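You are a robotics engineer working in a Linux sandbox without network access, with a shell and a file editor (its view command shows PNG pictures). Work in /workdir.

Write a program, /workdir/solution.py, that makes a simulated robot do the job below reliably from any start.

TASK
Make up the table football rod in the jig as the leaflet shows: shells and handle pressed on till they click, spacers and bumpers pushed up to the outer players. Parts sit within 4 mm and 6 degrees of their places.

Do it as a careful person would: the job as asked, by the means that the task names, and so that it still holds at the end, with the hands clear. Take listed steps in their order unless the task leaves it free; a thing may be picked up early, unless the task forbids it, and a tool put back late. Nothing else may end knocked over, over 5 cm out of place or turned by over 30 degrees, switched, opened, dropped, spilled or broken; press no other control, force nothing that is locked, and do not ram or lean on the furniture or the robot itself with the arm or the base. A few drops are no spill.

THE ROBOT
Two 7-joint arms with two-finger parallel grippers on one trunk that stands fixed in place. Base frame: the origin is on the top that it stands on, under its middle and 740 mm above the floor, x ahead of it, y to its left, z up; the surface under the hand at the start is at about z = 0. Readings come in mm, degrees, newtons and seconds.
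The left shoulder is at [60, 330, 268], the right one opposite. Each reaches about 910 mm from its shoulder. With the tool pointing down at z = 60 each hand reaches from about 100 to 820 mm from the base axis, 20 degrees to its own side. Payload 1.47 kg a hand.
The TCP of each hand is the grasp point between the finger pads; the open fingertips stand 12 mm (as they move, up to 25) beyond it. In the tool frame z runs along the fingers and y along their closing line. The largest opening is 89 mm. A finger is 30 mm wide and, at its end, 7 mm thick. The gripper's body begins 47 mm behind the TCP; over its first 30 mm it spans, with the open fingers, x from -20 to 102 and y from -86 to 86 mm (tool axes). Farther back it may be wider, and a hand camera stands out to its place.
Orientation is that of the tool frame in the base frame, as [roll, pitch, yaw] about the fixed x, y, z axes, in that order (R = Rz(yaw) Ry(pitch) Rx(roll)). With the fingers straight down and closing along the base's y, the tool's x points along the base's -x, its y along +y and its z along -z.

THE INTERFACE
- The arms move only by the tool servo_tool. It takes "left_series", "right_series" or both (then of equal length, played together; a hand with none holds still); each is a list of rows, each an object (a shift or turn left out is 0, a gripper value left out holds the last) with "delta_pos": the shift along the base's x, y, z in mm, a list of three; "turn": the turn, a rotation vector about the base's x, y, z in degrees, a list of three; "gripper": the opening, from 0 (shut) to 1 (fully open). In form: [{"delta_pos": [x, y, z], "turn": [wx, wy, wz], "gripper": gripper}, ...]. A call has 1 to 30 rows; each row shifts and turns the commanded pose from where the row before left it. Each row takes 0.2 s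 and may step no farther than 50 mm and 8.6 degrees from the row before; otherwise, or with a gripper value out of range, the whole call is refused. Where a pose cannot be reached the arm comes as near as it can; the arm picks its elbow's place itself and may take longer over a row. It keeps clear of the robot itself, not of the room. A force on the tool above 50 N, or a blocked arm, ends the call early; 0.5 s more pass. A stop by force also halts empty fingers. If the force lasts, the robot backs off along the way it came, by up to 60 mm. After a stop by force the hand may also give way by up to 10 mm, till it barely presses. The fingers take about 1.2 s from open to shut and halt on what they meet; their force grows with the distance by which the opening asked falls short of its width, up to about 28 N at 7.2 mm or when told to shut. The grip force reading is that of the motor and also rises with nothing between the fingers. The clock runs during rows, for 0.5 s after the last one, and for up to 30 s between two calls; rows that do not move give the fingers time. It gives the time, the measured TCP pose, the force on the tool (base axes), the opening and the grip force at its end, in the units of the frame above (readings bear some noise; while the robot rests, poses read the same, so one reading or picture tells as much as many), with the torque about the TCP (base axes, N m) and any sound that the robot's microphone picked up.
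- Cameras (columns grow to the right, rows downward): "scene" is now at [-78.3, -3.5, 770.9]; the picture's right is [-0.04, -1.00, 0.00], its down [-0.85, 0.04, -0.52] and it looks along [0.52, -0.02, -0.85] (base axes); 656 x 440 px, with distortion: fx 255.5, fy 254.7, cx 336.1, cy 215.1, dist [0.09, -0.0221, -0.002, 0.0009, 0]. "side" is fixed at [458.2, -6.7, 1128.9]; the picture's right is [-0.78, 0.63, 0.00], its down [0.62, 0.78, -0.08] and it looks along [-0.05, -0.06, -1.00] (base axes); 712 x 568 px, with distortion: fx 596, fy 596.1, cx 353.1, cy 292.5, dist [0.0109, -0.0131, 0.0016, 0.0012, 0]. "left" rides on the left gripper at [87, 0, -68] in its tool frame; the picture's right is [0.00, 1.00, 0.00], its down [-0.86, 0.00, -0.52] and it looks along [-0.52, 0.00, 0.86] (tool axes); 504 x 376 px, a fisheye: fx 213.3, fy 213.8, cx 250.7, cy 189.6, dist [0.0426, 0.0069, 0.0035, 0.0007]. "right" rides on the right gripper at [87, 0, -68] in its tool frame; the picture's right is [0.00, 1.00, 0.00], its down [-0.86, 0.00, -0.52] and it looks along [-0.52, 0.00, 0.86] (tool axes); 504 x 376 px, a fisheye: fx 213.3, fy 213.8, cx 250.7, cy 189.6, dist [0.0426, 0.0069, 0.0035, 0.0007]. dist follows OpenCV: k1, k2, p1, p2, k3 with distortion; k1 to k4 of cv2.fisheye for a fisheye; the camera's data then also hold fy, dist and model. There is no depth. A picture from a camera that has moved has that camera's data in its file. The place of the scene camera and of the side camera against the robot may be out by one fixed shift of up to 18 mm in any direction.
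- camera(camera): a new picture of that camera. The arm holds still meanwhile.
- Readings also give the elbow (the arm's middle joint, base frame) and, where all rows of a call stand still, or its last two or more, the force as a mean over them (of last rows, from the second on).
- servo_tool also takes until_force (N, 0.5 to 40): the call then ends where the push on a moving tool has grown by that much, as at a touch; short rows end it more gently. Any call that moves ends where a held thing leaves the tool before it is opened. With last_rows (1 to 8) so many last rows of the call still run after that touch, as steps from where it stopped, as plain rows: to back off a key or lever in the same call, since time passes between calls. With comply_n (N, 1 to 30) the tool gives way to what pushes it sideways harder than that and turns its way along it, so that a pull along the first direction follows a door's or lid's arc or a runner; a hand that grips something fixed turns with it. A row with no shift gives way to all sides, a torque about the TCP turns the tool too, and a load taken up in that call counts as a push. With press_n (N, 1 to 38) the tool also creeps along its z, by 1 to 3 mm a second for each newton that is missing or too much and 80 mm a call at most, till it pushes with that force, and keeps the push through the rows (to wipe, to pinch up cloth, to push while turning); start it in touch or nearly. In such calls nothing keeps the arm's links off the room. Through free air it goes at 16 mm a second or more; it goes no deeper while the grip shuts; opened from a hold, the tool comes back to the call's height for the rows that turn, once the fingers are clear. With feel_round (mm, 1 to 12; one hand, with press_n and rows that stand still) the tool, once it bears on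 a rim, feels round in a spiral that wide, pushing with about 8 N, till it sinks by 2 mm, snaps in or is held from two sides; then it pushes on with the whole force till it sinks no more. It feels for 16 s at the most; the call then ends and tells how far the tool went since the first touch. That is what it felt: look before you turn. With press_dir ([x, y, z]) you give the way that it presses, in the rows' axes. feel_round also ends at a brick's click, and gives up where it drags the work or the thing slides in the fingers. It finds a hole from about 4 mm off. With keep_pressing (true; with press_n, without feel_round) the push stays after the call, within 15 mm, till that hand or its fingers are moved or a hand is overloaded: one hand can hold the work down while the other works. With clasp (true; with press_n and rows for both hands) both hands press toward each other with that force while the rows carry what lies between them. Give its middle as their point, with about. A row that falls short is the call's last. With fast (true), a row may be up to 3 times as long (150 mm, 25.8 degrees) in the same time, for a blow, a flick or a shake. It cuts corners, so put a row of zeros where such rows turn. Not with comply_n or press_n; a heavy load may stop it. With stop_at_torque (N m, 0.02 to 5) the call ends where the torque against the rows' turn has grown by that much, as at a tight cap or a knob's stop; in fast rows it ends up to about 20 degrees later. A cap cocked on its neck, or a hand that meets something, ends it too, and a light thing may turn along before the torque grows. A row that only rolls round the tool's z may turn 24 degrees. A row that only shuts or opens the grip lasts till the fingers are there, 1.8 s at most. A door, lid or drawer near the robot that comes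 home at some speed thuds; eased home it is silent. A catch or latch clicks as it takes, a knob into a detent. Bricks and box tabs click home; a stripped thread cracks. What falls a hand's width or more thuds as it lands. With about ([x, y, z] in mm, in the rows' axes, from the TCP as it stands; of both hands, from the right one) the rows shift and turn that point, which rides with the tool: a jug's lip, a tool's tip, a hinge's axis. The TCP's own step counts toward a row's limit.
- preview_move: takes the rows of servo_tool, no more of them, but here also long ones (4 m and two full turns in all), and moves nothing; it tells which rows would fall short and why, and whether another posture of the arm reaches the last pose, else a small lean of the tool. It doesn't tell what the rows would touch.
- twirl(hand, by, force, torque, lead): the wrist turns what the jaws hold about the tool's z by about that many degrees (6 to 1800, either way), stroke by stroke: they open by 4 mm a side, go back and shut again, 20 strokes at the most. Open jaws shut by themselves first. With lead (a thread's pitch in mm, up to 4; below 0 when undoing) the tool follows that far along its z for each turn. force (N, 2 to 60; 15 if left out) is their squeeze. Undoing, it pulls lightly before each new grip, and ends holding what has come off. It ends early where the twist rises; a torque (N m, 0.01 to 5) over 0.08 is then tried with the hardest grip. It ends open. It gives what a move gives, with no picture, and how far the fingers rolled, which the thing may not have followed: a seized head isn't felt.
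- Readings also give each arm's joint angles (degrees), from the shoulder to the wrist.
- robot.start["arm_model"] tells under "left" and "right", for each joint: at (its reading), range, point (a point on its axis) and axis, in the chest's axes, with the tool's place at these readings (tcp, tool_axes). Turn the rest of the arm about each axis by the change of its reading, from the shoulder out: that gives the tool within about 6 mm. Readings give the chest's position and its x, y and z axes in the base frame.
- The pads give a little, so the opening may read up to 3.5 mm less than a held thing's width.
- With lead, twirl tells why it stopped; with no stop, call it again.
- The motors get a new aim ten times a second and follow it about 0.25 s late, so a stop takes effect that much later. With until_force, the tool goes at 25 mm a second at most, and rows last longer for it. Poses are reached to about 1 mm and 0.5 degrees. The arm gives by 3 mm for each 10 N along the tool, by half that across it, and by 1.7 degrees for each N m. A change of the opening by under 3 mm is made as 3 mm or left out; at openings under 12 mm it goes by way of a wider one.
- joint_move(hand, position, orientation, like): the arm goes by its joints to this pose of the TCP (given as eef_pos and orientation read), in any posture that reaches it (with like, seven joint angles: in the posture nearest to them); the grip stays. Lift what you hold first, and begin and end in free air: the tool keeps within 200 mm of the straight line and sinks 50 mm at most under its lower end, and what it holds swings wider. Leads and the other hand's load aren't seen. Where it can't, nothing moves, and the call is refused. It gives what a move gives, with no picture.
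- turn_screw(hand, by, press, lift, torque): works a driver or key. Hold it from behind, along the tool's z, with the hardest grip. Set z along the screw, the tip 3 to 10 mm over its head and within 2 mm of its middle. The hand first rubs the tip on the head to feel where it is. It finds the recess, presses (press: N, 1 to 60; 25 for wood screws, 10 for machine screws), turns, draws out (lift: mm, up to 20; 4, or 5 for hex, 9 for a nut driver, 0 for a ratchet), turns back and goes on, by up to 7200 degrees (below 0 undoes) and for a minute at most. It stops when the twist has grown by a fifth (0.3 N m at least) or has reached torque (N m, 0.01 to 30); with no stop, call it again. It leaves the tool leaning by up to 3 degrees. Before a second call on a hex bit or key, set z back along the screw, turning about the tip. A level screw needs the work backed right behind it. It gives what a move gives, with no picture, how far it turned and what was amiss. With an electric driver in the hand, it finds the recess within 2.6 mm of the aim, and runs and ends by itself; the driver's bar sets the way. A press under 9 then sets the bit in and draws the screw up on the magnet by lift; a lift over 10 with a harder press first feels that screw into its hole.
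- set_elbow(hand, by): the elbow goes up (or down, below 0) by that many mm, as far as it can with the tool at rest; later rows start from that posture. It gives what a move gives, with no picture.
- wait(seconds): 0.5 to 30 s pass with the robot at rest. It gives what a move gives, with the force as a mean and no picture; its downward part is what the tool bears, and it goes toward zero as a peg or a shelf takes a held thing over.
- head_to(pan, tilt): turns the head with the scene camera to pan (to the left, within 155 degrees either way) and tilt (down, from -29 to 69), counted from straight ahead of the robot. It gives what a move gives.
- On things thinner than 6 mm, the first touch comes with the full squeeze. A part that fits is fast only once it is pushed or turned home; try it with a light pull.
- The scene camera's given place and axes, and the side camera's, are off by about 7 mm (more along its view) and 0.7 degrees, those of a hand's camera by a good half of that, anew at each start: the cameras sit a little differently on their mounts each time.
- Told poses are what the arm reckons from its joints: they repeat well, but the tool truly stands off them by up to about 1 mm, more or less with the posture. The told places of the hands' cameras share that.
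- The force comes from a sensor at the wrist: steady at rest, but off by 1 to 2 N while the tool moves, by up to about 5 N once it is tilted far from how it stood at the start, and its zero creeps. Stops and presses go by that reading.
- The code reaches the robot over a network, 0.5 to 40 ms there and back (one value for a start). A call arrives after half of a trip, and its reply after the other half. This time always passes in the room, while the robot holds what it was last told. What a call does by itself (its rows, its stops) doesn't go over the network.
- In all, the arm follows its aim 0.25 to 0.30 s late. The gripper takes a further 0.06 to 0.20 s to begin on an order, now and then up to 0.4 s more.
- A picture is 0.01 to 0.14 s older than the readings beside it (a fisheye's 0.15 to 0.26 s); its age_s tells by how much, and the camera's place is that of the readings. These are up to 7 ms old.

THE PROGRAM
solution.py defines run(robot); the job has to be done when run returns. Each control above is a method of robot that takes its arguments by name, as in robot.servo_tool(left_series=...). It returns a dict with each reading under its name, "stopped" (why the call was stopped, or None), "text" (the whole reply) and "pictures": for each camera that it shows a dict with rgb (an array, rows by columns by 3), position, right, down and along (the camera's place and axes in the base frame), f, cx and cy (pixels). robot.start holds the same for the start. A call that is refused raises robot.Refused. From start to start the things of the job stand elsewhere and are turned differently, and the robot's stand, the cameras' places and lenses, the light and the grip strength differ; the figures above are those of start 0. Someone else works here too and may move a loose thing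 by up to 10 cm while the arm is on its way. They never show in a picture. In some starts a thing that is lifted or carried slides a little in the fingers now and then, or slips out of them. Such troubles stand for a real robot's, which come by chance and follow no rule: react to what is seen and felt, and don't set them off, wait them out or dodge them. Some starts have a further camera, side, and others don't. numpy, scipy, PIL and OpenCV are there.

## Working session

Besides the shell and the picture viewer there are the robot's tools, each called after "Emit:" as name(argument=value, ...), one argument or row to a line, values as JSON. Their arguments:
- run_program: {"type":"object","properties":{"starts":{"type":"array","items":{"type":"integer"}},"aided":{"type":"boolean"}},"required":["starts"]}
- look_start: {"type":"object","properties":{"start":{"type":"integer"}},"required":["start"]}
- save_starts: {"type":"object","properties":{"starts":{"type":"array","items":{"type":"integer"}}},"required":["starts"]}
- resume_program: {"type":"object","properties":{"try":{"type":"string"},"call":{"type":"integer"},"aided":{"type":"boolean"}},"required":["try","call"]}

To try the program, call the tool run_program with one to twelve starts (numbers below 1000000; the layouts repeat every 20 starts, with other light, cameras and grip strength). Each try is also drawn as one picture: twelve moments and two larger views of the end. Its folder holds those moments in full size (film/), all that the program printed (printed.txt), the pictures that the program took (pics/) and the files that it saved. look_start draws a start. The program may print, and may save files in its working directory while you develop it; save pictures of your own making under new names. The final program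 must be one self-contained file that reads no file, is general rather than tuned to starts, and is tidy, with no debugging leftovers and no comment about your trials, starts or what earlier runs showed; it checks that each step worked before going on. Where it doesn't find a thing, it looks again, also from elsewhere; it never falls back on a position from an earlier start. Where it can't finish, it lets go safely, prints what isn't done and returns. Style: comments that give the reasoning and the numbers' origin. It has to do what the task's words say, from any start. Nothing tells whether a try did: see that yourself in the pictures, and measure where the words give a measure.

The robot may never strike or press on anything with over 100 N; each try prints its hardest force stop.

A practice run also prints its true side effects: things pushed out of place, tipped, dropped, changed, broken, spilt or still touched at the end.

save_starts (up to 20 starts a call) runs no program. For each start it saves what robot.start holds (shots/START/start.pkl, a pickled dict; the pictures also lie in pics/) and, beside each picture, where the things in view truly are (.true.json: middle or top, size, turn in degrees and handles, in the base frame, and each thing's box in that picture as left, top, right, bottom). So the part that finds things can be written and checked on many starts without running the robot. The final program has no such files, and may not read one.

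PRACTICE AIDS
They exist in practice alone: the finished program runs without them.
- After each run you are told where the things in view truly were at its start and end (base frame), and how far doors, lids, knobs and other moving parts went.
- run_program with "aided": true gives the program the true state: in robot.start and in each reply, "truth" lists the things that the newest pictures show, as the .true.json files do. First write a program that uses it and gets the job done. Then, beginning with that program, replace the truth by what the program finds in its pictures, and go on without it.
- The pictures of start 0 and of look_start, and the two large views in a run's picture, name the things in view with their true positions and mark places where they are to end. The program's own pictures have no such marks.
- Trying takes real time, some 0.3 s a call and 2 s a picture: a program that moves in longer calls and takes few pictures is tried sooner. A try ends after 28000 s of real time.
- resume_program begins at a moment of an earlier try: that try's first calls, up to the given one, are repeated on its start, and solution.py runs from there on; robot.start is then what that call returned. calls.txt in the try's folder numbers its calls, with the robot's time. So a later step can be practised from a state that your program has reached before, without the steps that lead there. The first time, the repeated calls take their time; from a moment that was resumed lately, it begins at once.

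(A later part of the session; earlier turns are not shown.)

```bash
cd /workdir; cat src/f_job.py; cat dev/dbg.py dev/lib.py dev/t9.py
```

```text
# -------------------------------------------------------------------------------------- job

class Step:
    """A part and its seat in the jig's frame; run_in is its straight way there."""

    def __init__(self, where, model, seat, run_in=-12 * Z):
        self.name = f"the {where} {model.name}"
        self.model, self.seat, self.run_in = model, seat, run_in


def threaded(model, side, y):
    """A sleeve's step: from 10 mm before one end of the rod to its seat, y from the middle."""
    run = (ROD_SHORT if side > 0 else ROD_LONG) + model.half[0] + 10 - y
    return Step(SIDES[side], model, ROD_SEAT @ flat(side * y, 0, 0, 90 + 90 * side), -side * run * Y)


SIDES = {1: "left", 0: "middle", -1: "right"}
HANDLE_BORE = 45
# Each kind of shell fills the far nest first, so that nothing is carried over finished work.
STEPS = (
    [Step(SIDES[s], BACK, shift([0, 150 * s, NEST_FLOOR])) for s in (-1, 0, 1)]
    + [Step("steel", ROD, ROD_SEAT, -20 * Z)]
    + [Step(SIDES[s], FRONT, shift([0, 150 * s, NEST_FLOOR + SHELL_THICK])) for s in (1, 0, -1)]
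    + [threaded(SPACER, s, PLAYER_SIDE + 6) for s in (1, -1)]
    + [threaded(BUMPER, s, PLAYER_SIDE + 12 + 13) for s in (1, -1)]
    + [threaded(HANDLE, -1, ROD_LONG - HANDLE_BORE + HANDLE.half[0])])

# Where a part does not go in at once it is tried this far aside; its fits have about 1 mm play.
SEARCH = np.array([(0, 0), (-1, 0), (1, 0), (0, 1), (0, -1), (-2, 0), (2, 0), (1, 1), (-1, -1),
                   (1, -1), (-1, 1), (0, 2), (0, -2)])

# How far a part's pose may be off, as it lies, in the jaws, and in its seat: see fit().
LYING = np.array([5, 5, 0.3, 0.3, 0.3, 4])
HELD = np.array([3, 0.3, 2, 0.3, 3, 0.5])
SEATED = np.array([3, 3, 1.5, 1, 2, 2])


class Job:
    def __init__(self, robot):
        self.arms = [Arm(robot, "left"), Arm(robot, "right")]
        self.bench = Bench()
        self.done = {}

    def undone(self, model=None):
        return [step for step in STEPS if step not in self.done and model in (None, step.model)]

    # Getting about and looking round

    def travel(self, arm, goal):
        if not near(arm.pose, goal, 1.5, 1):
            arm.move(*self.bench.route(arm, goal)[:-1], step=45)
            arm.raise_elbow()
            if not near(arm.pose, goal, 1.5, 1):
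                arm.move(goal)

    def park(self, arm):
        """High up and off to the arm's own side, as far as the top reaches."""
        x, y = 400, arm.shoulder[1]
        if self.bench.jig is not None:
            x, y, _ = carry(self.bench.jig, [250, 510 * arm.side, 0])
        self.travel(arm, tool_pose([x, arm.side * np.clip(arm.side * y, 330, 620), 330], 0))

    def use(self, arm):
        self.park(self.arms[arm.side > 0])
        return arm

    def look_down(self, arm, ys):
        self.use(arm).grip(FULLY_OPEN)
        views = []
        for y, pitch in ys:
            self.travel(arm, tool_pose([320, y, 280], -90 * arm.side, pitch))
            views.append(arm.look())
        return views

    def find_jig(self):
        """Draw the hands in, find the jig from above, and calibrate each camera on its screws."""
        for arm in sorted(self.arms, key=lambda arm: -arm.side * arm.pose[1, 3]):
            arm.move(shift([330, 280 * arm.side, 300] - place(arm.aim)) @ arm.aim)
            arm.raise_elbow()
        views = [view for arm in self.arms
                 for view in self.look_down(arm, [(250 * arm.side, 15), (30 * arm.side, 15)])]
        found = Survey(views).find(JIG, 0, range(-24, 25, 3), 1)
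        if not found:
            raise Trouble("the jig is not to be seen")
        self.bench.jig = found[0]
        self.bench.recognise(views)
        for arm in self.arms[::-1]:
            self.use(arm)
            middle, views = bearing(place(self.bench.jig) - arm.shoulder) / 2, []
            # Twists tell the camera's offset from the jig's, heights tell its tilt from both.
            for twist, y, z, pitch in ((-75, 0, 150, 0), (-75, -40, 80, 0), (0, 0, 190, -15),
                                       (0, 0, 100, 0), (75, 40, 80, 0), (75, 0, 150, 0)):
                self.travel(arm, tool_pose(carry(self.bench.jig, [20, y, z]), middle + twist, pitch))
                views.append(arm.look())
            arm.mount, arm.jig = calibrate(views, self.bench.jig)
            self.bench.jig = arm.jig

    def survey(self):
        middle = carry(self.bench.jig, TOP[0].middle)[1]
        self.bench.recognise([
            view for arm in sorted(self.arms, key=lambda arm: arm.pose[2, 3])
            for view in self.look_down(arm, [(middle + arm.side * y, pitch)
                                             for y, pitch in ((0, 15), (250, 15), (500, 5))])])

    # Taking and putting down

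    def feasible(self, plans, run_in):
        """The first of the plans whose poses the robot itself says it can reach."""
        for plan in plans[:20]:
            pick, put = plan.source @ plan.hold.tool, plan.target @ plan.hold.tool
            arm = self.use(plan.arm)
            if all(arm.reaches(arm.route(poses[0], TRAVEL_HEIGHT, 0)[-2::-3][::-1] + poses)
                   for poses in ([pick], [shift(-run_in) @ put, put])):
                return plan
        return None

    def locate(self, model, pose, views):
        """Where exactly a part lies that was last seen about there."""
        scatter = [4, 4, 0, 0, 0, 0 if model in RINGS else 150 / model.half[0]]
        pose, score = polish(model, pose, views[-1:], scatter)
        if score < 0.6 or (model in SHELLS and shell_kind(pose, views[-1:]) is not model):
            raise Trouble(f"the {model.name} is not where it was")
        doubt = LYING * ([1, 1, 1, 0, 1, 0.1] if model is ROD or model in RINGS else 1)
        pose, share = fit(model, pose, views, doubt)
        if share < 0.25:
            raise Trouble(f"the {model.name} does not lie as it should")
        return pose

    def take(self, plan):
        arm, (model, pose), hold = plan.arm, plan.part, plan.hold
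        way_round = inv(pose) @ plan.source
        grasp = way_round @ hold.tool
        arm.grip(hold.width + JAW_ROOM)
        self.travel(arm, shift(40 * Z) @ pose @ grasp)
        pose = self.locate(model, pose, [arm.look()])
        arm.move(shift(28 * Z) @ pose @ grasp)
        if arm.feel(-28 * Z, 8, 4) and arm.pose[2, 3] > (pose @ grasp)[2, 3] + 2:
            raise Trouble(f"the fingers met something on the way down to the {model.name}")
        arm.grip(0)
        if not hold.width - 5.5 < arm.opening < hold.width + 2.5:
            raise Trouble(f"the jaws shut to {arm.opening} mm, not on the {model.name}")
        part = Thing(model, pose @ way_round)
        arm.load = Thing(model, inv(arm.pose) @ part.pose)
        arm.load.pose[1, 3] = 0             # the jaws centre it
        self.source, self.first_sight = part.pose, self.sight(arm)
        self.bench.loose = [thing for thing in self.bench.loose if thing is not plan.part]
        way = way_out(arm, part, hold, self.bench.things())
        if way is not None and way.any():
            arm.move(shift(1.5 * Z) @ arm.aim)
            if arm.feel(way, 6, 4):
                raise Trouble(f"the {model.name} is caught under the rod")
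        arm.move(shift(35 * Z) @ arm.aim, step=9)

    def sight(self, arm):
        """The load's pose in the tool frame as the camera sees it."""
        pose, share = fit(arm.load.model, arm.pose @ arm.load.pose, [arm.look()], HELD)
        return inv(arm.pose) @ pose

    def see_load(self, arm):
        """Allow for a slide in the jaws. Two sights are compared, so that their bias cancels."""
        slid = self.sight(arm) @ inv(self.first_sight) @ arm.load.pose
        if not near(slid, arm.load.pose, 1.2, 2) and arm.load.model not in SLEEVES:
            arm.load = Thing(arm.load.model, slid)

    def release(self, arm):
        arm.load = None
        arm.grip(arm.opening + JAW_ROOM)
        arm.move(shift(45 * Z) @ arm.aim, step=12)

    def set_down(self, arm, spot):
        model = arm.load.model
        self.travel(arm, shift(25 * Z) @ spot @ inv(arm.load.pose))
        arm.feel(-30 * Z, 6 if model is ROD else 4)
        self.bench.loose.append(Thing(model, spot))
        self.release(arm)

    def move_aside(self, part, seat):
        """Put a shell where it can be taken by the hold that its seat needs."""
        spots = self.bench.spots(self.arms, part, seat)
        for _ in range(8):
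            plans = self.bench.plans(self.arms, part, list(islice(spots, 8)), -25 * Z, False)
            plan = self.feasible(plans, -25 * Z)
            if plan:
                self.take(plan)
                self.set_down(plan.arm, plan.target)
                return True
        return False

    # Fitting the parts

    def lay(self, arm, target, run_in):
        """Lower a shell or the rod till it touches; on a wall or a pin it lands 5 mm too high."""
        for dx, dy in SEARCH:
            goal = target @ shift([dx, dy, 0]) @ inv(arm.load.pose)
            arm.move(shift(-run_in) @ goal)
            arm.feel(run_in - 4 * Z, 6 if arm.load.model is ROD else 3.5, 1.2)
            if arm.pose[2, 3] < goal[2, 3] + 2.7:
                return self.release(arm)
        raise Trouble(f"the {arm.load.model.name} does not drop into its seat")

    def thread(self, arm, target, run_in):
        """Get a sleeve over the rod's end, and slide it on till it meets resistance."""
        along, model = unit(run_in), arm.load.model
        for dz, dy in 2 * SEARCH:
            goal = target @ shift([0, dy, dz]) @ inv(arm.load.pose)
            arm.move(shift(-run_in) @ goal)
            if not arm.feel(22 * along, 5, 1.5):
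                break
        else:
            raise Trouble(f"the {model.name} does not go over the rod's end")
        arm.feel(place(goal) + 4 * along - place(arm.aim), 16 if model is HANDLE else 6, 3)
        self.release(arm)

    def press(self, arm, tool, way):
        """Push with shut fingers till the part snaps home; its fit takes up to 35 N."""
        arm.grip(0)
        arm.move(shift((arm.aim[2, 3] - tool[2, 3]) * Z) @ tool, tool, step=12)
        snaps = arm.snaps
        for force in (38, 40):
            arm.feel(way, force, 1)
            arm.move(tool)
            if arm.snaps > snaps:
                break
        arm.move(shift(45 * Z) @ tool)

    def fit_part(self, step):
        model, jig = step.model, self.bench.jig
        run_in = jig[:3, :3] @ step.run_in
        if model is ROD:
            # Front shells that the seated rod would put out of reach are moved first.
            ahead = copy(self.bench)
            ahead.loose = [t for t in ahead.loose if t.model is not ROD] + [Thing(ROD, jig @ step.seat)]
            for later, part, plans in ahead.allot(self.arms, self.undone(FRONT)):
                if (not plans or plans[0].cost > DETOUR) and self.move_aside(part, jig @ later.seat):
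                    return
        allotted = self.bench.allot(self.arms, self.undone(model))
        if not allotted:
            raise Trouble(f"no {model.name} is to be seen")
        _, part, plans = allotted[0]
        plan = self.feasible(plans, run_in)
        if model in SHELLS and (not plan or plan.cost > DETOUR) and self.move_aside(part, jig @ step.seat):
            return
        if not plan:
            raise Trouble(f"no hand can bring the {model.name} to its place")

        arm = plan.arm
        seat, target = arm.jig @ step.seat, arm.jig @ inv(jig) @ plan.target
        self.take(plan)
        self.travel(arm, shift(-run_in + (0 if model in SLEEVES else 10) * Z) @ target @ inv(arm.load.pose))
        self.see_load(arm)
        snaps = arm.snaps
        (self.thread if model in SLEEVES else self.lay)(arm, target, run_in)
        tool = target @ plan.hold.tool
        if model is FRONT and arm.snaps == snaps:
            tool[:3, 3] = carry(seat, [15, 0, SHELL_THICK + 10]) - tip_length(0) * tool[:3, 2]
            self.press(arm, tool, -25 * Z)
        if model is HANDLE and arm.snaps == snaps:
            self.press(arm, shift(-(HANDLE.half[0] + FINGER_HALF + 20) * unit(run_in)) @ tool,
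                       40 * unit(run_in))
        if model in (FRONT, HANDLE) and arm.snaps == snaps:
            raise Trouble(f"{step.name} has not snapped home")
        self.confirm(arm, step)
        self.done[step] = Thing(model, jig @ step.seat)
        self.bench.built = list(self.done.values())

    def confirm(self, arm, step):
        seat = arm.jig @ step.seat
        view = arm.look()
        pose, share = fit(step.model, seat, [view], SEATED)
        self.seen = (pose, share, view)

    def reach_for(self, step, back=0):
        """An arm and its pose for the jaws round a seated sleeve, or so far behind it."""
        part, hold = self.done[step], HOLDS[step.model][0]
        things = [thing for thing in self.bench.things(but=part) if thing.model is not ROD]
        ways = [(stance_cost(arm, pose @ hold.tool, hold.width, things)
                 + norm(place(pose) - arm.shoulder) / 40, arm, pose @ hold.tool)
                for arm in self.arms for pose in alike(step.model, arm.jig @ step.seat @ shift(-back * X))]
        _, arm, tool = min(ways, key=lambda way: way[0])
        return self.use(arm), tool

    def centre_rod(self):
        """Pressing the handle on drives the rod to the end of its 3 mm of play; draw it back."""
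        step = STEPS[-1]
        arm, tool = self.reach_for(step)
        arm.grip(HOLDS[HANDLE][0].width + JAW_ROOM)
        self.travel(arm, shift(30 * Z) @ tool)
        arm.feel(-30 * Z, 8, 4)
        arm.grip(0)
        arm.move(shift(-3 * (arm.jig @ step.seat)[:3, 0]) @ arm.aim)
        self.release(arm)

    def snug(self, step):
        """Straddle the rod behind a bumper and push the rings up to their player."""
        arm, tool = self.reach_for(step, 11 + BUMPER.half[0] + 10)
        along = (arm.jig @ step.seat)[:3, 0]
        arm.grip(20)
        self.travel(arm, shift(30 * Z) @ tool)
        arm.look()
        arm.feel(-30 * Z, 5, 4)
        arm.feel(15 * along, 5, 1.2)
        arm.move(tool, shift(45 * Z) @ tool)
        arm.look()

    def let_go(self):
        """Put back what a hand still holds, and bring the hands up clear."""
        for arm in self.arms:
            arm.play([{}])
            if arm.load and arm.opening > 8:
                self.set_down(arm, self.source)
            elif arm.pose[2, 3] < TRAVEL_HEIGHT - 10:
                self.release(arm)
            arm.load = None

    def build(self):
        for _ in range(8):
            try:
                self.let_go()
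                self.survey()
                while self.undone():
                    self.fit_part(self.undone()[0])
                self.centre_rod()
                for step in STEPS:
                    if step.model is BUMPER:
                        self.snug(step)
                return
            except Trouble as trouble:
                print(f"Looking again: {trouble}.")


def run(robot):
    job = Job(robot)
    job.find_jig()
    job.build()
    for arm in job.arms:
        job.park(arm)

# ---- practice only: logging
import pickle as _pk, time as _t
np.set_printoptions(precision=1,suppress=True,linewidth=200)
_n=[0]; _log=open('log.txt','w'); _calls=[0]; _clock=[0]; _truth=[[]]
def _p(*a): print('c%d %.0fs'%(_calls[0],_clock[0]),*a,file=_log,flush=True)
def _d(a,b):
    r=inv(a)@b; return np.r_[place(r),Rotation.from_matrix(r[:3,:3]).as_rotvec(degrees=True)]
_KEY={BACK:'back',FRONT:'front',ROD:'steel',BATTEN:'batten',REST:'rest',LEAFLET:'leaf',SPACER:'spacer',BUMPER:'bumper',HANDLE:'handle'}
def _e(m,p):
    c=carry(p,{ROD:[-32.5,0,0],LEAFLET:[96.5,0,133],BACK:[0,0,9.5],FRONT:[0,0,7.2],BATTEN:[0,0,6],REST:[0,0,16]}.get(m,[0,0,0]))
    T=[x for x in _truth[0] if _KEY.get(m,'shell') in x['name']]
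    if not T: return ''
    x=min(T,key=lambda x:norm(x['centre']-c)); a=wrap(2*(bearing(p[:3,0])-x['yaw']-(0 if m in SLEEVES else 90)))/2
    return 'err %s %.1f tilt %s'%(c-x['centre'],a,x['tilt'])
def _l(self):
    r=self.robot.camera(camera=self.name); _truth[0]=r.get('truth') or []
    d=dict(pic=r['pictures'][self.name],pose=self.pose,opening=self.opening,mount=self.mount.copy(),truth=r.get('truth'),hand=self.name,joints=self.joints,clock=self.reply['clock'],jig=self.jig,load=self.load and (self.load.model.name,self.load.pose.copy()),call=_calls[0])
    _pk.dump(d,open('v_%03d.pkl'%_n[0],'wb')); _n[0]+=1
    v=View(d['pic'],self.pose,self.opening,self.mount); v.n=_n[0]-1
    return v
Arm.look=_l
_fit=fit; _fits=[]
def fit(model,pose,views,doubt,*a,**k):
    import sys
    r=_fit(model,pose,views,doubt,*a,**k); who=sys._getframe(1).f_code.co_name
    _p('   fit',who,model.name,[v.n for v in views],_d(pose,r[0]),'share %.2f like %.2f'%(r[1],likeness(model,[r[0]],views[-1:])[0]),_e(model,r[0]))
    _fits.append((who,model.name,pose,[v.n for v in views],r[0],r[1])); _pk.dump(_fits,open('fits.pkl','wb'))
    return r
_feel=Arm.feel
def _f(self,way,force,*a,**k):
    p=place(self.aim).copy(); r=_feel(self,way,force,*a,**k)
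    _p('   feel',self.name[0],np.array(way),force,'->',r,'went',place(self.pose)-p,'at',place(self.pose),'F',self.force,'g',self.opening); return r
Arm.feel=_f
_rec=Bench.recognise
def _r(self,views):
    _rec(self,views); _p('  seen',*['%s%s/%.0f'%(m.name[:2],place(p)[:3].round(),bearing(p[:3,0])) for m,p in self.fixtures+self.loose])
Bench.recognise=_r
_take=Job.take
def _tk(self,p,*a,**k):
    A,B=p.source@p.hold.tool,p.target@p.hold.tool
    _p(' TAKE',p.arm.name,p.part.model.name,'cost %.0f'%p.cost,place(p.source),'tw %.0f/%.0f'%(lean_and_twist(A)[1],angle(A[:3,2],-Z)),'->',place(p.target),'tw %.0f/%.0f'%(lean_and_twist(B)[1],angle(B[:3,2],-Z)))
    return _take(self,p,*a,**k)
Job.take=_tk
class _R:
    def __init__(s,r): s._r=r
    def __getattr__(s,n):
        f=getattr(s._r,n)
        if n in('start','Refused'): return f
        def g(**k):
            r=f(**k); _calls[0]+=1; _clock[0]=r.get('clock',_clock[0])
            x=[l[:230] for l in r['text'].split('\n') if not l.startswith(('clock','left_','right_','chest','head ','left joints','right joints','every row')) and 'as was asked' not in l]
            if x and n!='camera': _p('      !',n,*x)
            if n in('joint_move','set_elbow'): _p('      !',n,k['hand'])
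            return r
        return g
_run=run; _print=print
def print(*a,**k):
    _print(*[str(x)[:90] for x in a],**k)
    if not k: _p('PRINT',*a)
def run(robot):
    t=_t.time()
    try: _run(_R(robot))
    except Exception as e:
        import traceback; _p(traceback.format_exc()); print('CRASH',e)
    _p('END real %.0f cpu %.0f'%(_t.time()-t,_t.process_time()))
import glob,pickle,json,os,time,sys
exec(''.join(open(f).read() for f in sorted(glob.glob('/workdir/src/*.py'))))
np.set_printoptions(precision=2,suppress=True,linewidth=200)
def save(n,im): cv2.imwrite('/workdir/tmp/'+n+'.png',np.ascontiguousarray(im[...,::-1]))
def loadv(f,mount=None):
    d=pickle.load(open(f,'rb')); v=View(d['pic'],d['pose'],d['opening'],d['mount'] if mount is None else mount); v.d=d; return v
def draw(v,model,pose,im=None,f=3,reach=3):
    if im is None: im=cv2.resize((255*np.clip(v.tone/1.6,0,1)).astype(np.uint8),None,fx=f,fy=f,interpolation=cv2.INTER_CUBIC)
    P,uv,n,w=find_edges(model,pose,v,reach)
    for a,b,ww in zip(v.project(carry(pose,P)),uv,w):
        a=tuple(np.int32((a+.5)*f)); b=tuple(np.int32((b+.5)*f))
        if ww>.3: cv2.line(im,a,b,(255,255,0))
        cv2.circle(im,a,1,(0,255,0) if ww>.3 else (255,0,255),-1)
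    return im
def crop(v,im,pose,w=420,h=420,f=3):
    c=v.project(place(pose))*f; return cv2.getRectSubPix(im,(w,h),(float(c[0]),float(c[1])))
def tile(I,n):
    while len(I)%n: I.append(I[0]*0)
    return np.vstack([np.hstack(I[i:i+n]) for i in range(0,len(I),n)])
def loadp(f,hand,mount):
    d=pickle.load(open(f,'rb')); s=d['state']
    P=shift(s[hand+'_eef_pos']); P[:3,:3]=Rotation.from_euler('xyz',s[hand+'_orientation'],degrees=True).as_matrix()
    v=View(d['pictures'][hand],P,s[hand+'_opening'],np.array(mount,float)); v.d=d; return v
def pic(v): return np.ascontiguousarray((255*np.clip(v.tone/1.6,0,1)).astype(np.uint8))
# offline planner test on the true layouts
from lib import *
JIGS={0:(240,-90),1:(190,-90),2:(190,-40),3:(240,10),4:(240,-90),5:(190,-90),6:(240,10),7:(240,-90),8:(190,-90),9:(240,-140),10:(190,-90),11:(240,-90),12:(240,10),13:(240,10),14:(240,10),15:(140,-40),16:(140,-40),17:(240,210),18:(240,-140),19:(240,10)}
def thing(t):
    n=t['name']; x,y,z=t['centre']; a=t['yaw']
    if 'back' in n: return Thing(BACK,flat(x,y,0,a+90))
    if 'front' in n: return Thing(FRONT,flat(x,y,0,a+90))
    if 'steel' in n: return Thing(ROD,flat(x,y,30,a+90)@shift(32.5*X))
    if 'spacer' in n: return Thing(SPACER,flat(x,y,22.5,a))
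    if 'bumper' in n: return Thing(BUMPER,flat(x,y,25,a))
    if 'handle' in n: return Thing(HANDLE,flat(x,y,27,a+180))
    if 'batten' in n: return Thing(BATTEN,flat(x,y,0,a+90))
    if 'rest' in n: return Thing(REST,flat(x,y,0,a+90))
    return Thing(LEAFLET,flat(x,y,0,a+90)@shift(-96.5*X))
def mk(n):
    a=Arm.__new__(Arm); a.name=n; a.side=1 if n=='left' else -1; a.shoulder=np.array([60,330*a.side,268.]); return a
def bench(s):
    T={}
    for f in glob.glob(f'../shots/{s}/pics/*.true.json'):
        for t in json.load(open(f))['things']: T[(t['name'],tuple(t['centre']))]=thing(t)
    B=Bench(); B.jig=flat(*JIGS[s],0,0); B.loose=[t for t in T.values() if t.model in HOLDS]; B.fixtures=[t for t in T.values() if t.model not in HOLDS]
    return B
arms=[mk('left'),mk('right')]
def d(p,B):
    a,b=p.source@p.hold.tool,p.target@p.hold.tool; w=way_out(p.arm,Thing(p.part.model,p.source),p.hold,B.things(p.part))
    return '%s%s:%.0f(%.0f/%.0f>%.0f/%.0f)%s'%(p.arm.name[0].upper(),p.part.model.name[:2],p.cost,lean_and_twist(a)[1],angle(a[:3,2],-Z),lean_and_twist(b)[1],angle(b[:3,2],-Z),'S%.0f'%norm(w) if w.any() else '')
if __name__=='__main__':
  for s in map(int,sys.argv[1:]):
    B=bench(s); t=time.time(); o=[]
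    def stage(part,seat):
        sp=B.spots(arms,part,seat)
        for _ in range(8):
            Q=B.plans(arms,part,list(islice(sp,8)),-25*Z,False)
            if Q:
                o.append('STAGE['+d(Q[0],B)+str(place(Q[0].target)[:2].round())+']'); B.loose=[x for x in B.loose if x is not part]+[Thing(part.model,Q[0].target)]; return True
    i=0
    while i<len(STEPS) and len(o)<20:
        st=STEPS[i]; und=lambda m:[x for x in STEPS[i:] if x.model is m]
        if st.model is ROD:
            A=copy(B); A.loose=[x for x in A.loose if x.model is not ROD]+[Thing(ROD,B.jig@st.seat)]
            if any((not P or P[0].cost>DETOUR) and stage(part,B.jig@l.seat) for l,part,P in A.allot(arms,und(FRONT))): continue
        _,part,P=B.allot(arms,und(st.model))[0]
        if st.model in SHELLS and (not P or P[0].cost>DETOUR) and stage(part,B.jig@st.seat): continue
        if not P: o.append('FAIL '+st.name); break
        o.append(d(P[0],B)); B.loose=[x for x in B.loose if x is not part]; B.built.append(Thing(st.model,B.jig@st.seat)); i+=1
    print(s,round(time.time()-t),*o,flush=True)
```

```bash
cd /workdir; ls runs | tail -30; ls runs/014_start1 | head -20; cut -c1-220 runs/014_start1/log.txt | tail -110
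```

```text
010_start7
010_start8
010_start9
011_start10
011_start11
011_start12
011_start13
011_start14
011_start15
011_start16
011_start17
011_start18
011_start19
012_start0
012_start13
012_start15
012_start17
013_start0
014_start1
014_start10
014_start11
014_start12
014_start14
014_start15
014_start16
014_start17
014_start2
014_start3
014_start5
014_start9
calls.txt
film
film.png
fits.pkl
log.txt
pics
printed.txt
solution.py
v_000.pkl
v_001.pkl
v_002.pkl
v_003.pkl
v_004.pkl
v_005.pkl
v_006.pkl
v_007.pkl
v_008.pkl
v_009.pkl
v_010.pkl
v_011.pkl
c499 869s       ! servo_tool heard: snap
c500 871s       ! servo_tool stops so far: 1, the hardest at 54 N stopped in row 9 (right hand): the force on the tool passed its limit at 54 N (the reading
c500 871s PRINT Looking again: stopped in row 9 (right hand): the force on the tool passed its limit at 54
c501 872s       ! servo_tool stops so far: 1, the hardest at 54 N
c502 873s       ! servo_tool stops so far: 1, the hardest at 54 N
c503 875s       ! servo_tool stops so far: 1, the hardest at 54 N
c504 877s       ! servo_tool stops so far: 1, the hardest at 54 N
c505 879s       ! servo_tool stops so far: 1, the hardest at 54 N
c506 882s       ! servo_tool stops so far: 1, the hardest at 54 N
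c507 884s       ! joint_move stops so far: 1, the hardest at 54 N
c507 884s       ! joint_move right
c508 885s       ! servo_tool stops so far: 1, the hardest at 54 N
c510 888s       ! servo_tool stops so far: 1, the hardest at 54 N
c511 889s       ! joint_move stops so far: 1, the hardest at 54 N
c511 889s       ! joint_move right
c513 892s       ! servo_tool stops so far: 1, the hardest at 54 N
c515 895s       ! servo_tool stops so far: 1, the hardest at 54 N
c516 897s       ! servo_tool stops so far: 1, the hardest at 54 N
c517 902s       ! servo_tool stops so far: 1, the hardest at 54 N
c518 902s       ! servo_tool stops so far: 1, the hardest at 54 N
c520 905s       ! servo_tool stops so far: 1, the hardest at 54 N
c522 908s       ! servo_tool stops so far: 1, the hardest at 54 N
c523 909s       ! joint_move stops so far: 1, the hardest at 54 N
c523 909s       ! joint_move left
c524 909s   seen le[ 489. -128.    0.]/1 ba[407. -83.   0.]/-4 ro[ 319. -121.    0.]/-2 ha[ 202. -392.   17.]/88
c524 909s PRINT Looking again: no hand can bring the handle to its place.
c525 916s       ! servo_tool stops so far: 1, the hardest at 54 N
c526 916s       ! servo_tool stops so far: 1, the hardest at 54 N
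c527 917s       ! servo_tool stops so far: 1, the hardest at 54 N
c528 922s       ! servo_tool stops so far: 1, the hardest at 54 N
c530 924s       ! servo_tool stops so far: 1, the hardest at 54 N
c531 926s       ! joint_move stops so far: 1, the hardest at 54 N
c531 926s       ! joint_move left
c533 928s       ! servo_tool stops so far: 1, the hardest at 54 N
c534 930s       ! joint_move stops so far: 1, the hardest at 54 N
c534 930s       ! joint_move left
c536 933s       ! servo_tool stops so far: 1, the hardest at 54 N
c537 934s       ! servo_tool stops so far: 1, the hardest at 54 N
c538 938s       ! servo_tool stops so far: 1, the hardest at 54 N
c540 941s       ! servo_tool stops so far: 1, the hardest at 54 N
c541 942s       ! joint_move stops so far: 1, the hardest at 54 N
c541 942s       ! joint_move right
c543 944s       ! servo_tool stops so far: 1, the hardest at 54 N
c544 944s   seen le[ 491. -135.    0.]/1 ba[407. -83.   0.]/-4 ro[ 319. -121.    0.]/-2 ha[ 202. -394.   17.]/90
c544 944s PRINT Looking again: no hand can bring the handle to its place.
c545 951s       ! servo_tool stops so far: 1, the hardest at 54 N
c546 952s       ! servo_tool stops so far: 1, the hardest at 54 N
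c547 953s       ! servo_tool stops so far: 1, the hardest at 54 N
c548 957s       ! servo_tool stops so far: 1, the hardest at 54 N
c549 959s       ! joint_move stops so far: 1, the hardest at 54 N
c549 959s       ! joint_move right
c551 961s       ! servo_tool stops so far: 1, the hardest at 54 N
c552 963s       ! joint_move stops so far: 1, the hardest at 54 N
c552 963s       ! joint_move right
c554 966s       ! servo_tool stops so far: 1, the hardest at 54 N
c556 969s       ! servo_tool stops so far: 1, the hardest at 54 N
c557 970s       ! servo_tool stops so far: 1, the hardest at 54 N
c558 975s       ! servo_tool stops so far: 1, the hardest at 54 N
c560 977s       ! servo_tool stops so far: 1, the hardest at 54 N
c561 979s       ! joint_move stops so far: 1, the hardest at 54 N
c561 979s       ! joint_move left
c562 980s       ! servo_tool stops so far: 1, the hardest at 54 N
c564 982s       ! servo_tool stops so far: 1, the hardest at 54 N
c565 984s       ! joint_move stops so far: 1, the hardest at 54 N
c565 984s       ! joint_move left
c566 984s   seen le[ 492. -135.    0.]/1 ba[408. -83.   0.]/-4 ro[ 319. -121.    0.]/-2 ha[ 202. -392.   17.]/89
c566 984s PRINT Looking again: no hand can bring the handle to its place.
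c567 990s       ! servo_tool stops so far: 1, the hardest at 54 N
c568 991s       ! servo_tool stops so far: 1, the hardest at 54 N
c569 992s       ! servo_tool stops so far: 1, the hardest at 54 N
c570 996s       ! servo_tool stops so far: 1, the hardest at 54 N
c572 999s       ! servo_tool stops so far: 1, the hardest at 54 N
c573 1000s       ! joint_move stops so far: 1, the hardest at 54 N
c573 1000s       ! joint_move left
c575 1003s       ! servo_tool stops so far: 1, the hardest at 54 N
c576 1004s       ! joint_move stops so far: 1, the hardest at 54 N
c576 1004s       ! joint_move left
c578 1008s       ! servo_tool stops so far: 1, the hardest at 54 N
c579 1009s       ! servo_tool stops so far: 1, the hardest at 54 N
c580 1013s       ! servo_tool stops so far: 1, the hardest at 54 N
c582 1016s       ! servo_tool stops so far: 1, the hardest at 54 N
c583 1017s       ! joint_move stops so far: 1, the hardest at 54 N
c583 1017s       ! joint_move right
c585 1019s       ! servo_tool stops so far: 1, the hardest at 54 N
c586 1020s       ! servo_tool stops so far: 1, the hardest at 54 N
c587 1020s   seen le[ 489. -128.    0.]/1 ba[408. -83.   0.]/-4 ro[ 320. -121.    0.]/-2 ha[ 202. -393.   17.]/91
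c587 1020s PRINT Looking again: no hand can bring the handle to its place.
c588 1026s       ! servo_tool stops so far: 1, the hardest at 54 N
c589 1027s       ! servo_tool stops so far: 1, the hardest at 54 N
c590 1028s       ! servo_tool stops so far: 1, the hardest at 54 N
c591 1032s       ! servo_tool stops so far: 1, the hardest at 54 N
c592 1034s       ! joint_move stops so far: 1, the hardest at 54 N
c592 1034s       ! joint_move right
c594 1037s       ! servo_tool stops so far: 1, the hardest at 54 N
c595 1038s       ! joint_move stops so far: 1, the hardest at 54 N
c595 1038s       ! joint_move right
c597 1041s       ! servo_tool stops so far: 1, the hardest at 54 N
c599 1044s       ! servo_tool stops so far: 1, the hardest at 54 N
c600 1045s       ! servo_tool stops so far: 1, the hardest at 54 N
c601 1050s       ! servo_tool stops so far: 1, the hardest at 54 N
c603 1053s       ! servo_tool stops so far: 1, the hardest at 54 N
c604 1054s       ! joint_move stops so far: 1, the hardest at 54 N
c604 1054s       ! joint_move left
c606 1057s       ! servo_tool stops so far: 1, the hardest at 54 N
c607 1058s       ! joint_move stops so far: 1, the hardest at 54 N
c607 1058s       ! joint_move left
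c608 1058s   seen le[ 489. -129.    0.]/1 ba[407. -84.   0.]/-4 ro[ 319. -121.    0.]/-2 ha[ 202. -393.   17.]/89
c608 1058s PRINT Looking again: no hand can bring the handle to its place.
c609 1067s       ! servo_tool stops so far: 1, the hardest at 54 N
c609 1067s END real 1612 cpu 119
```

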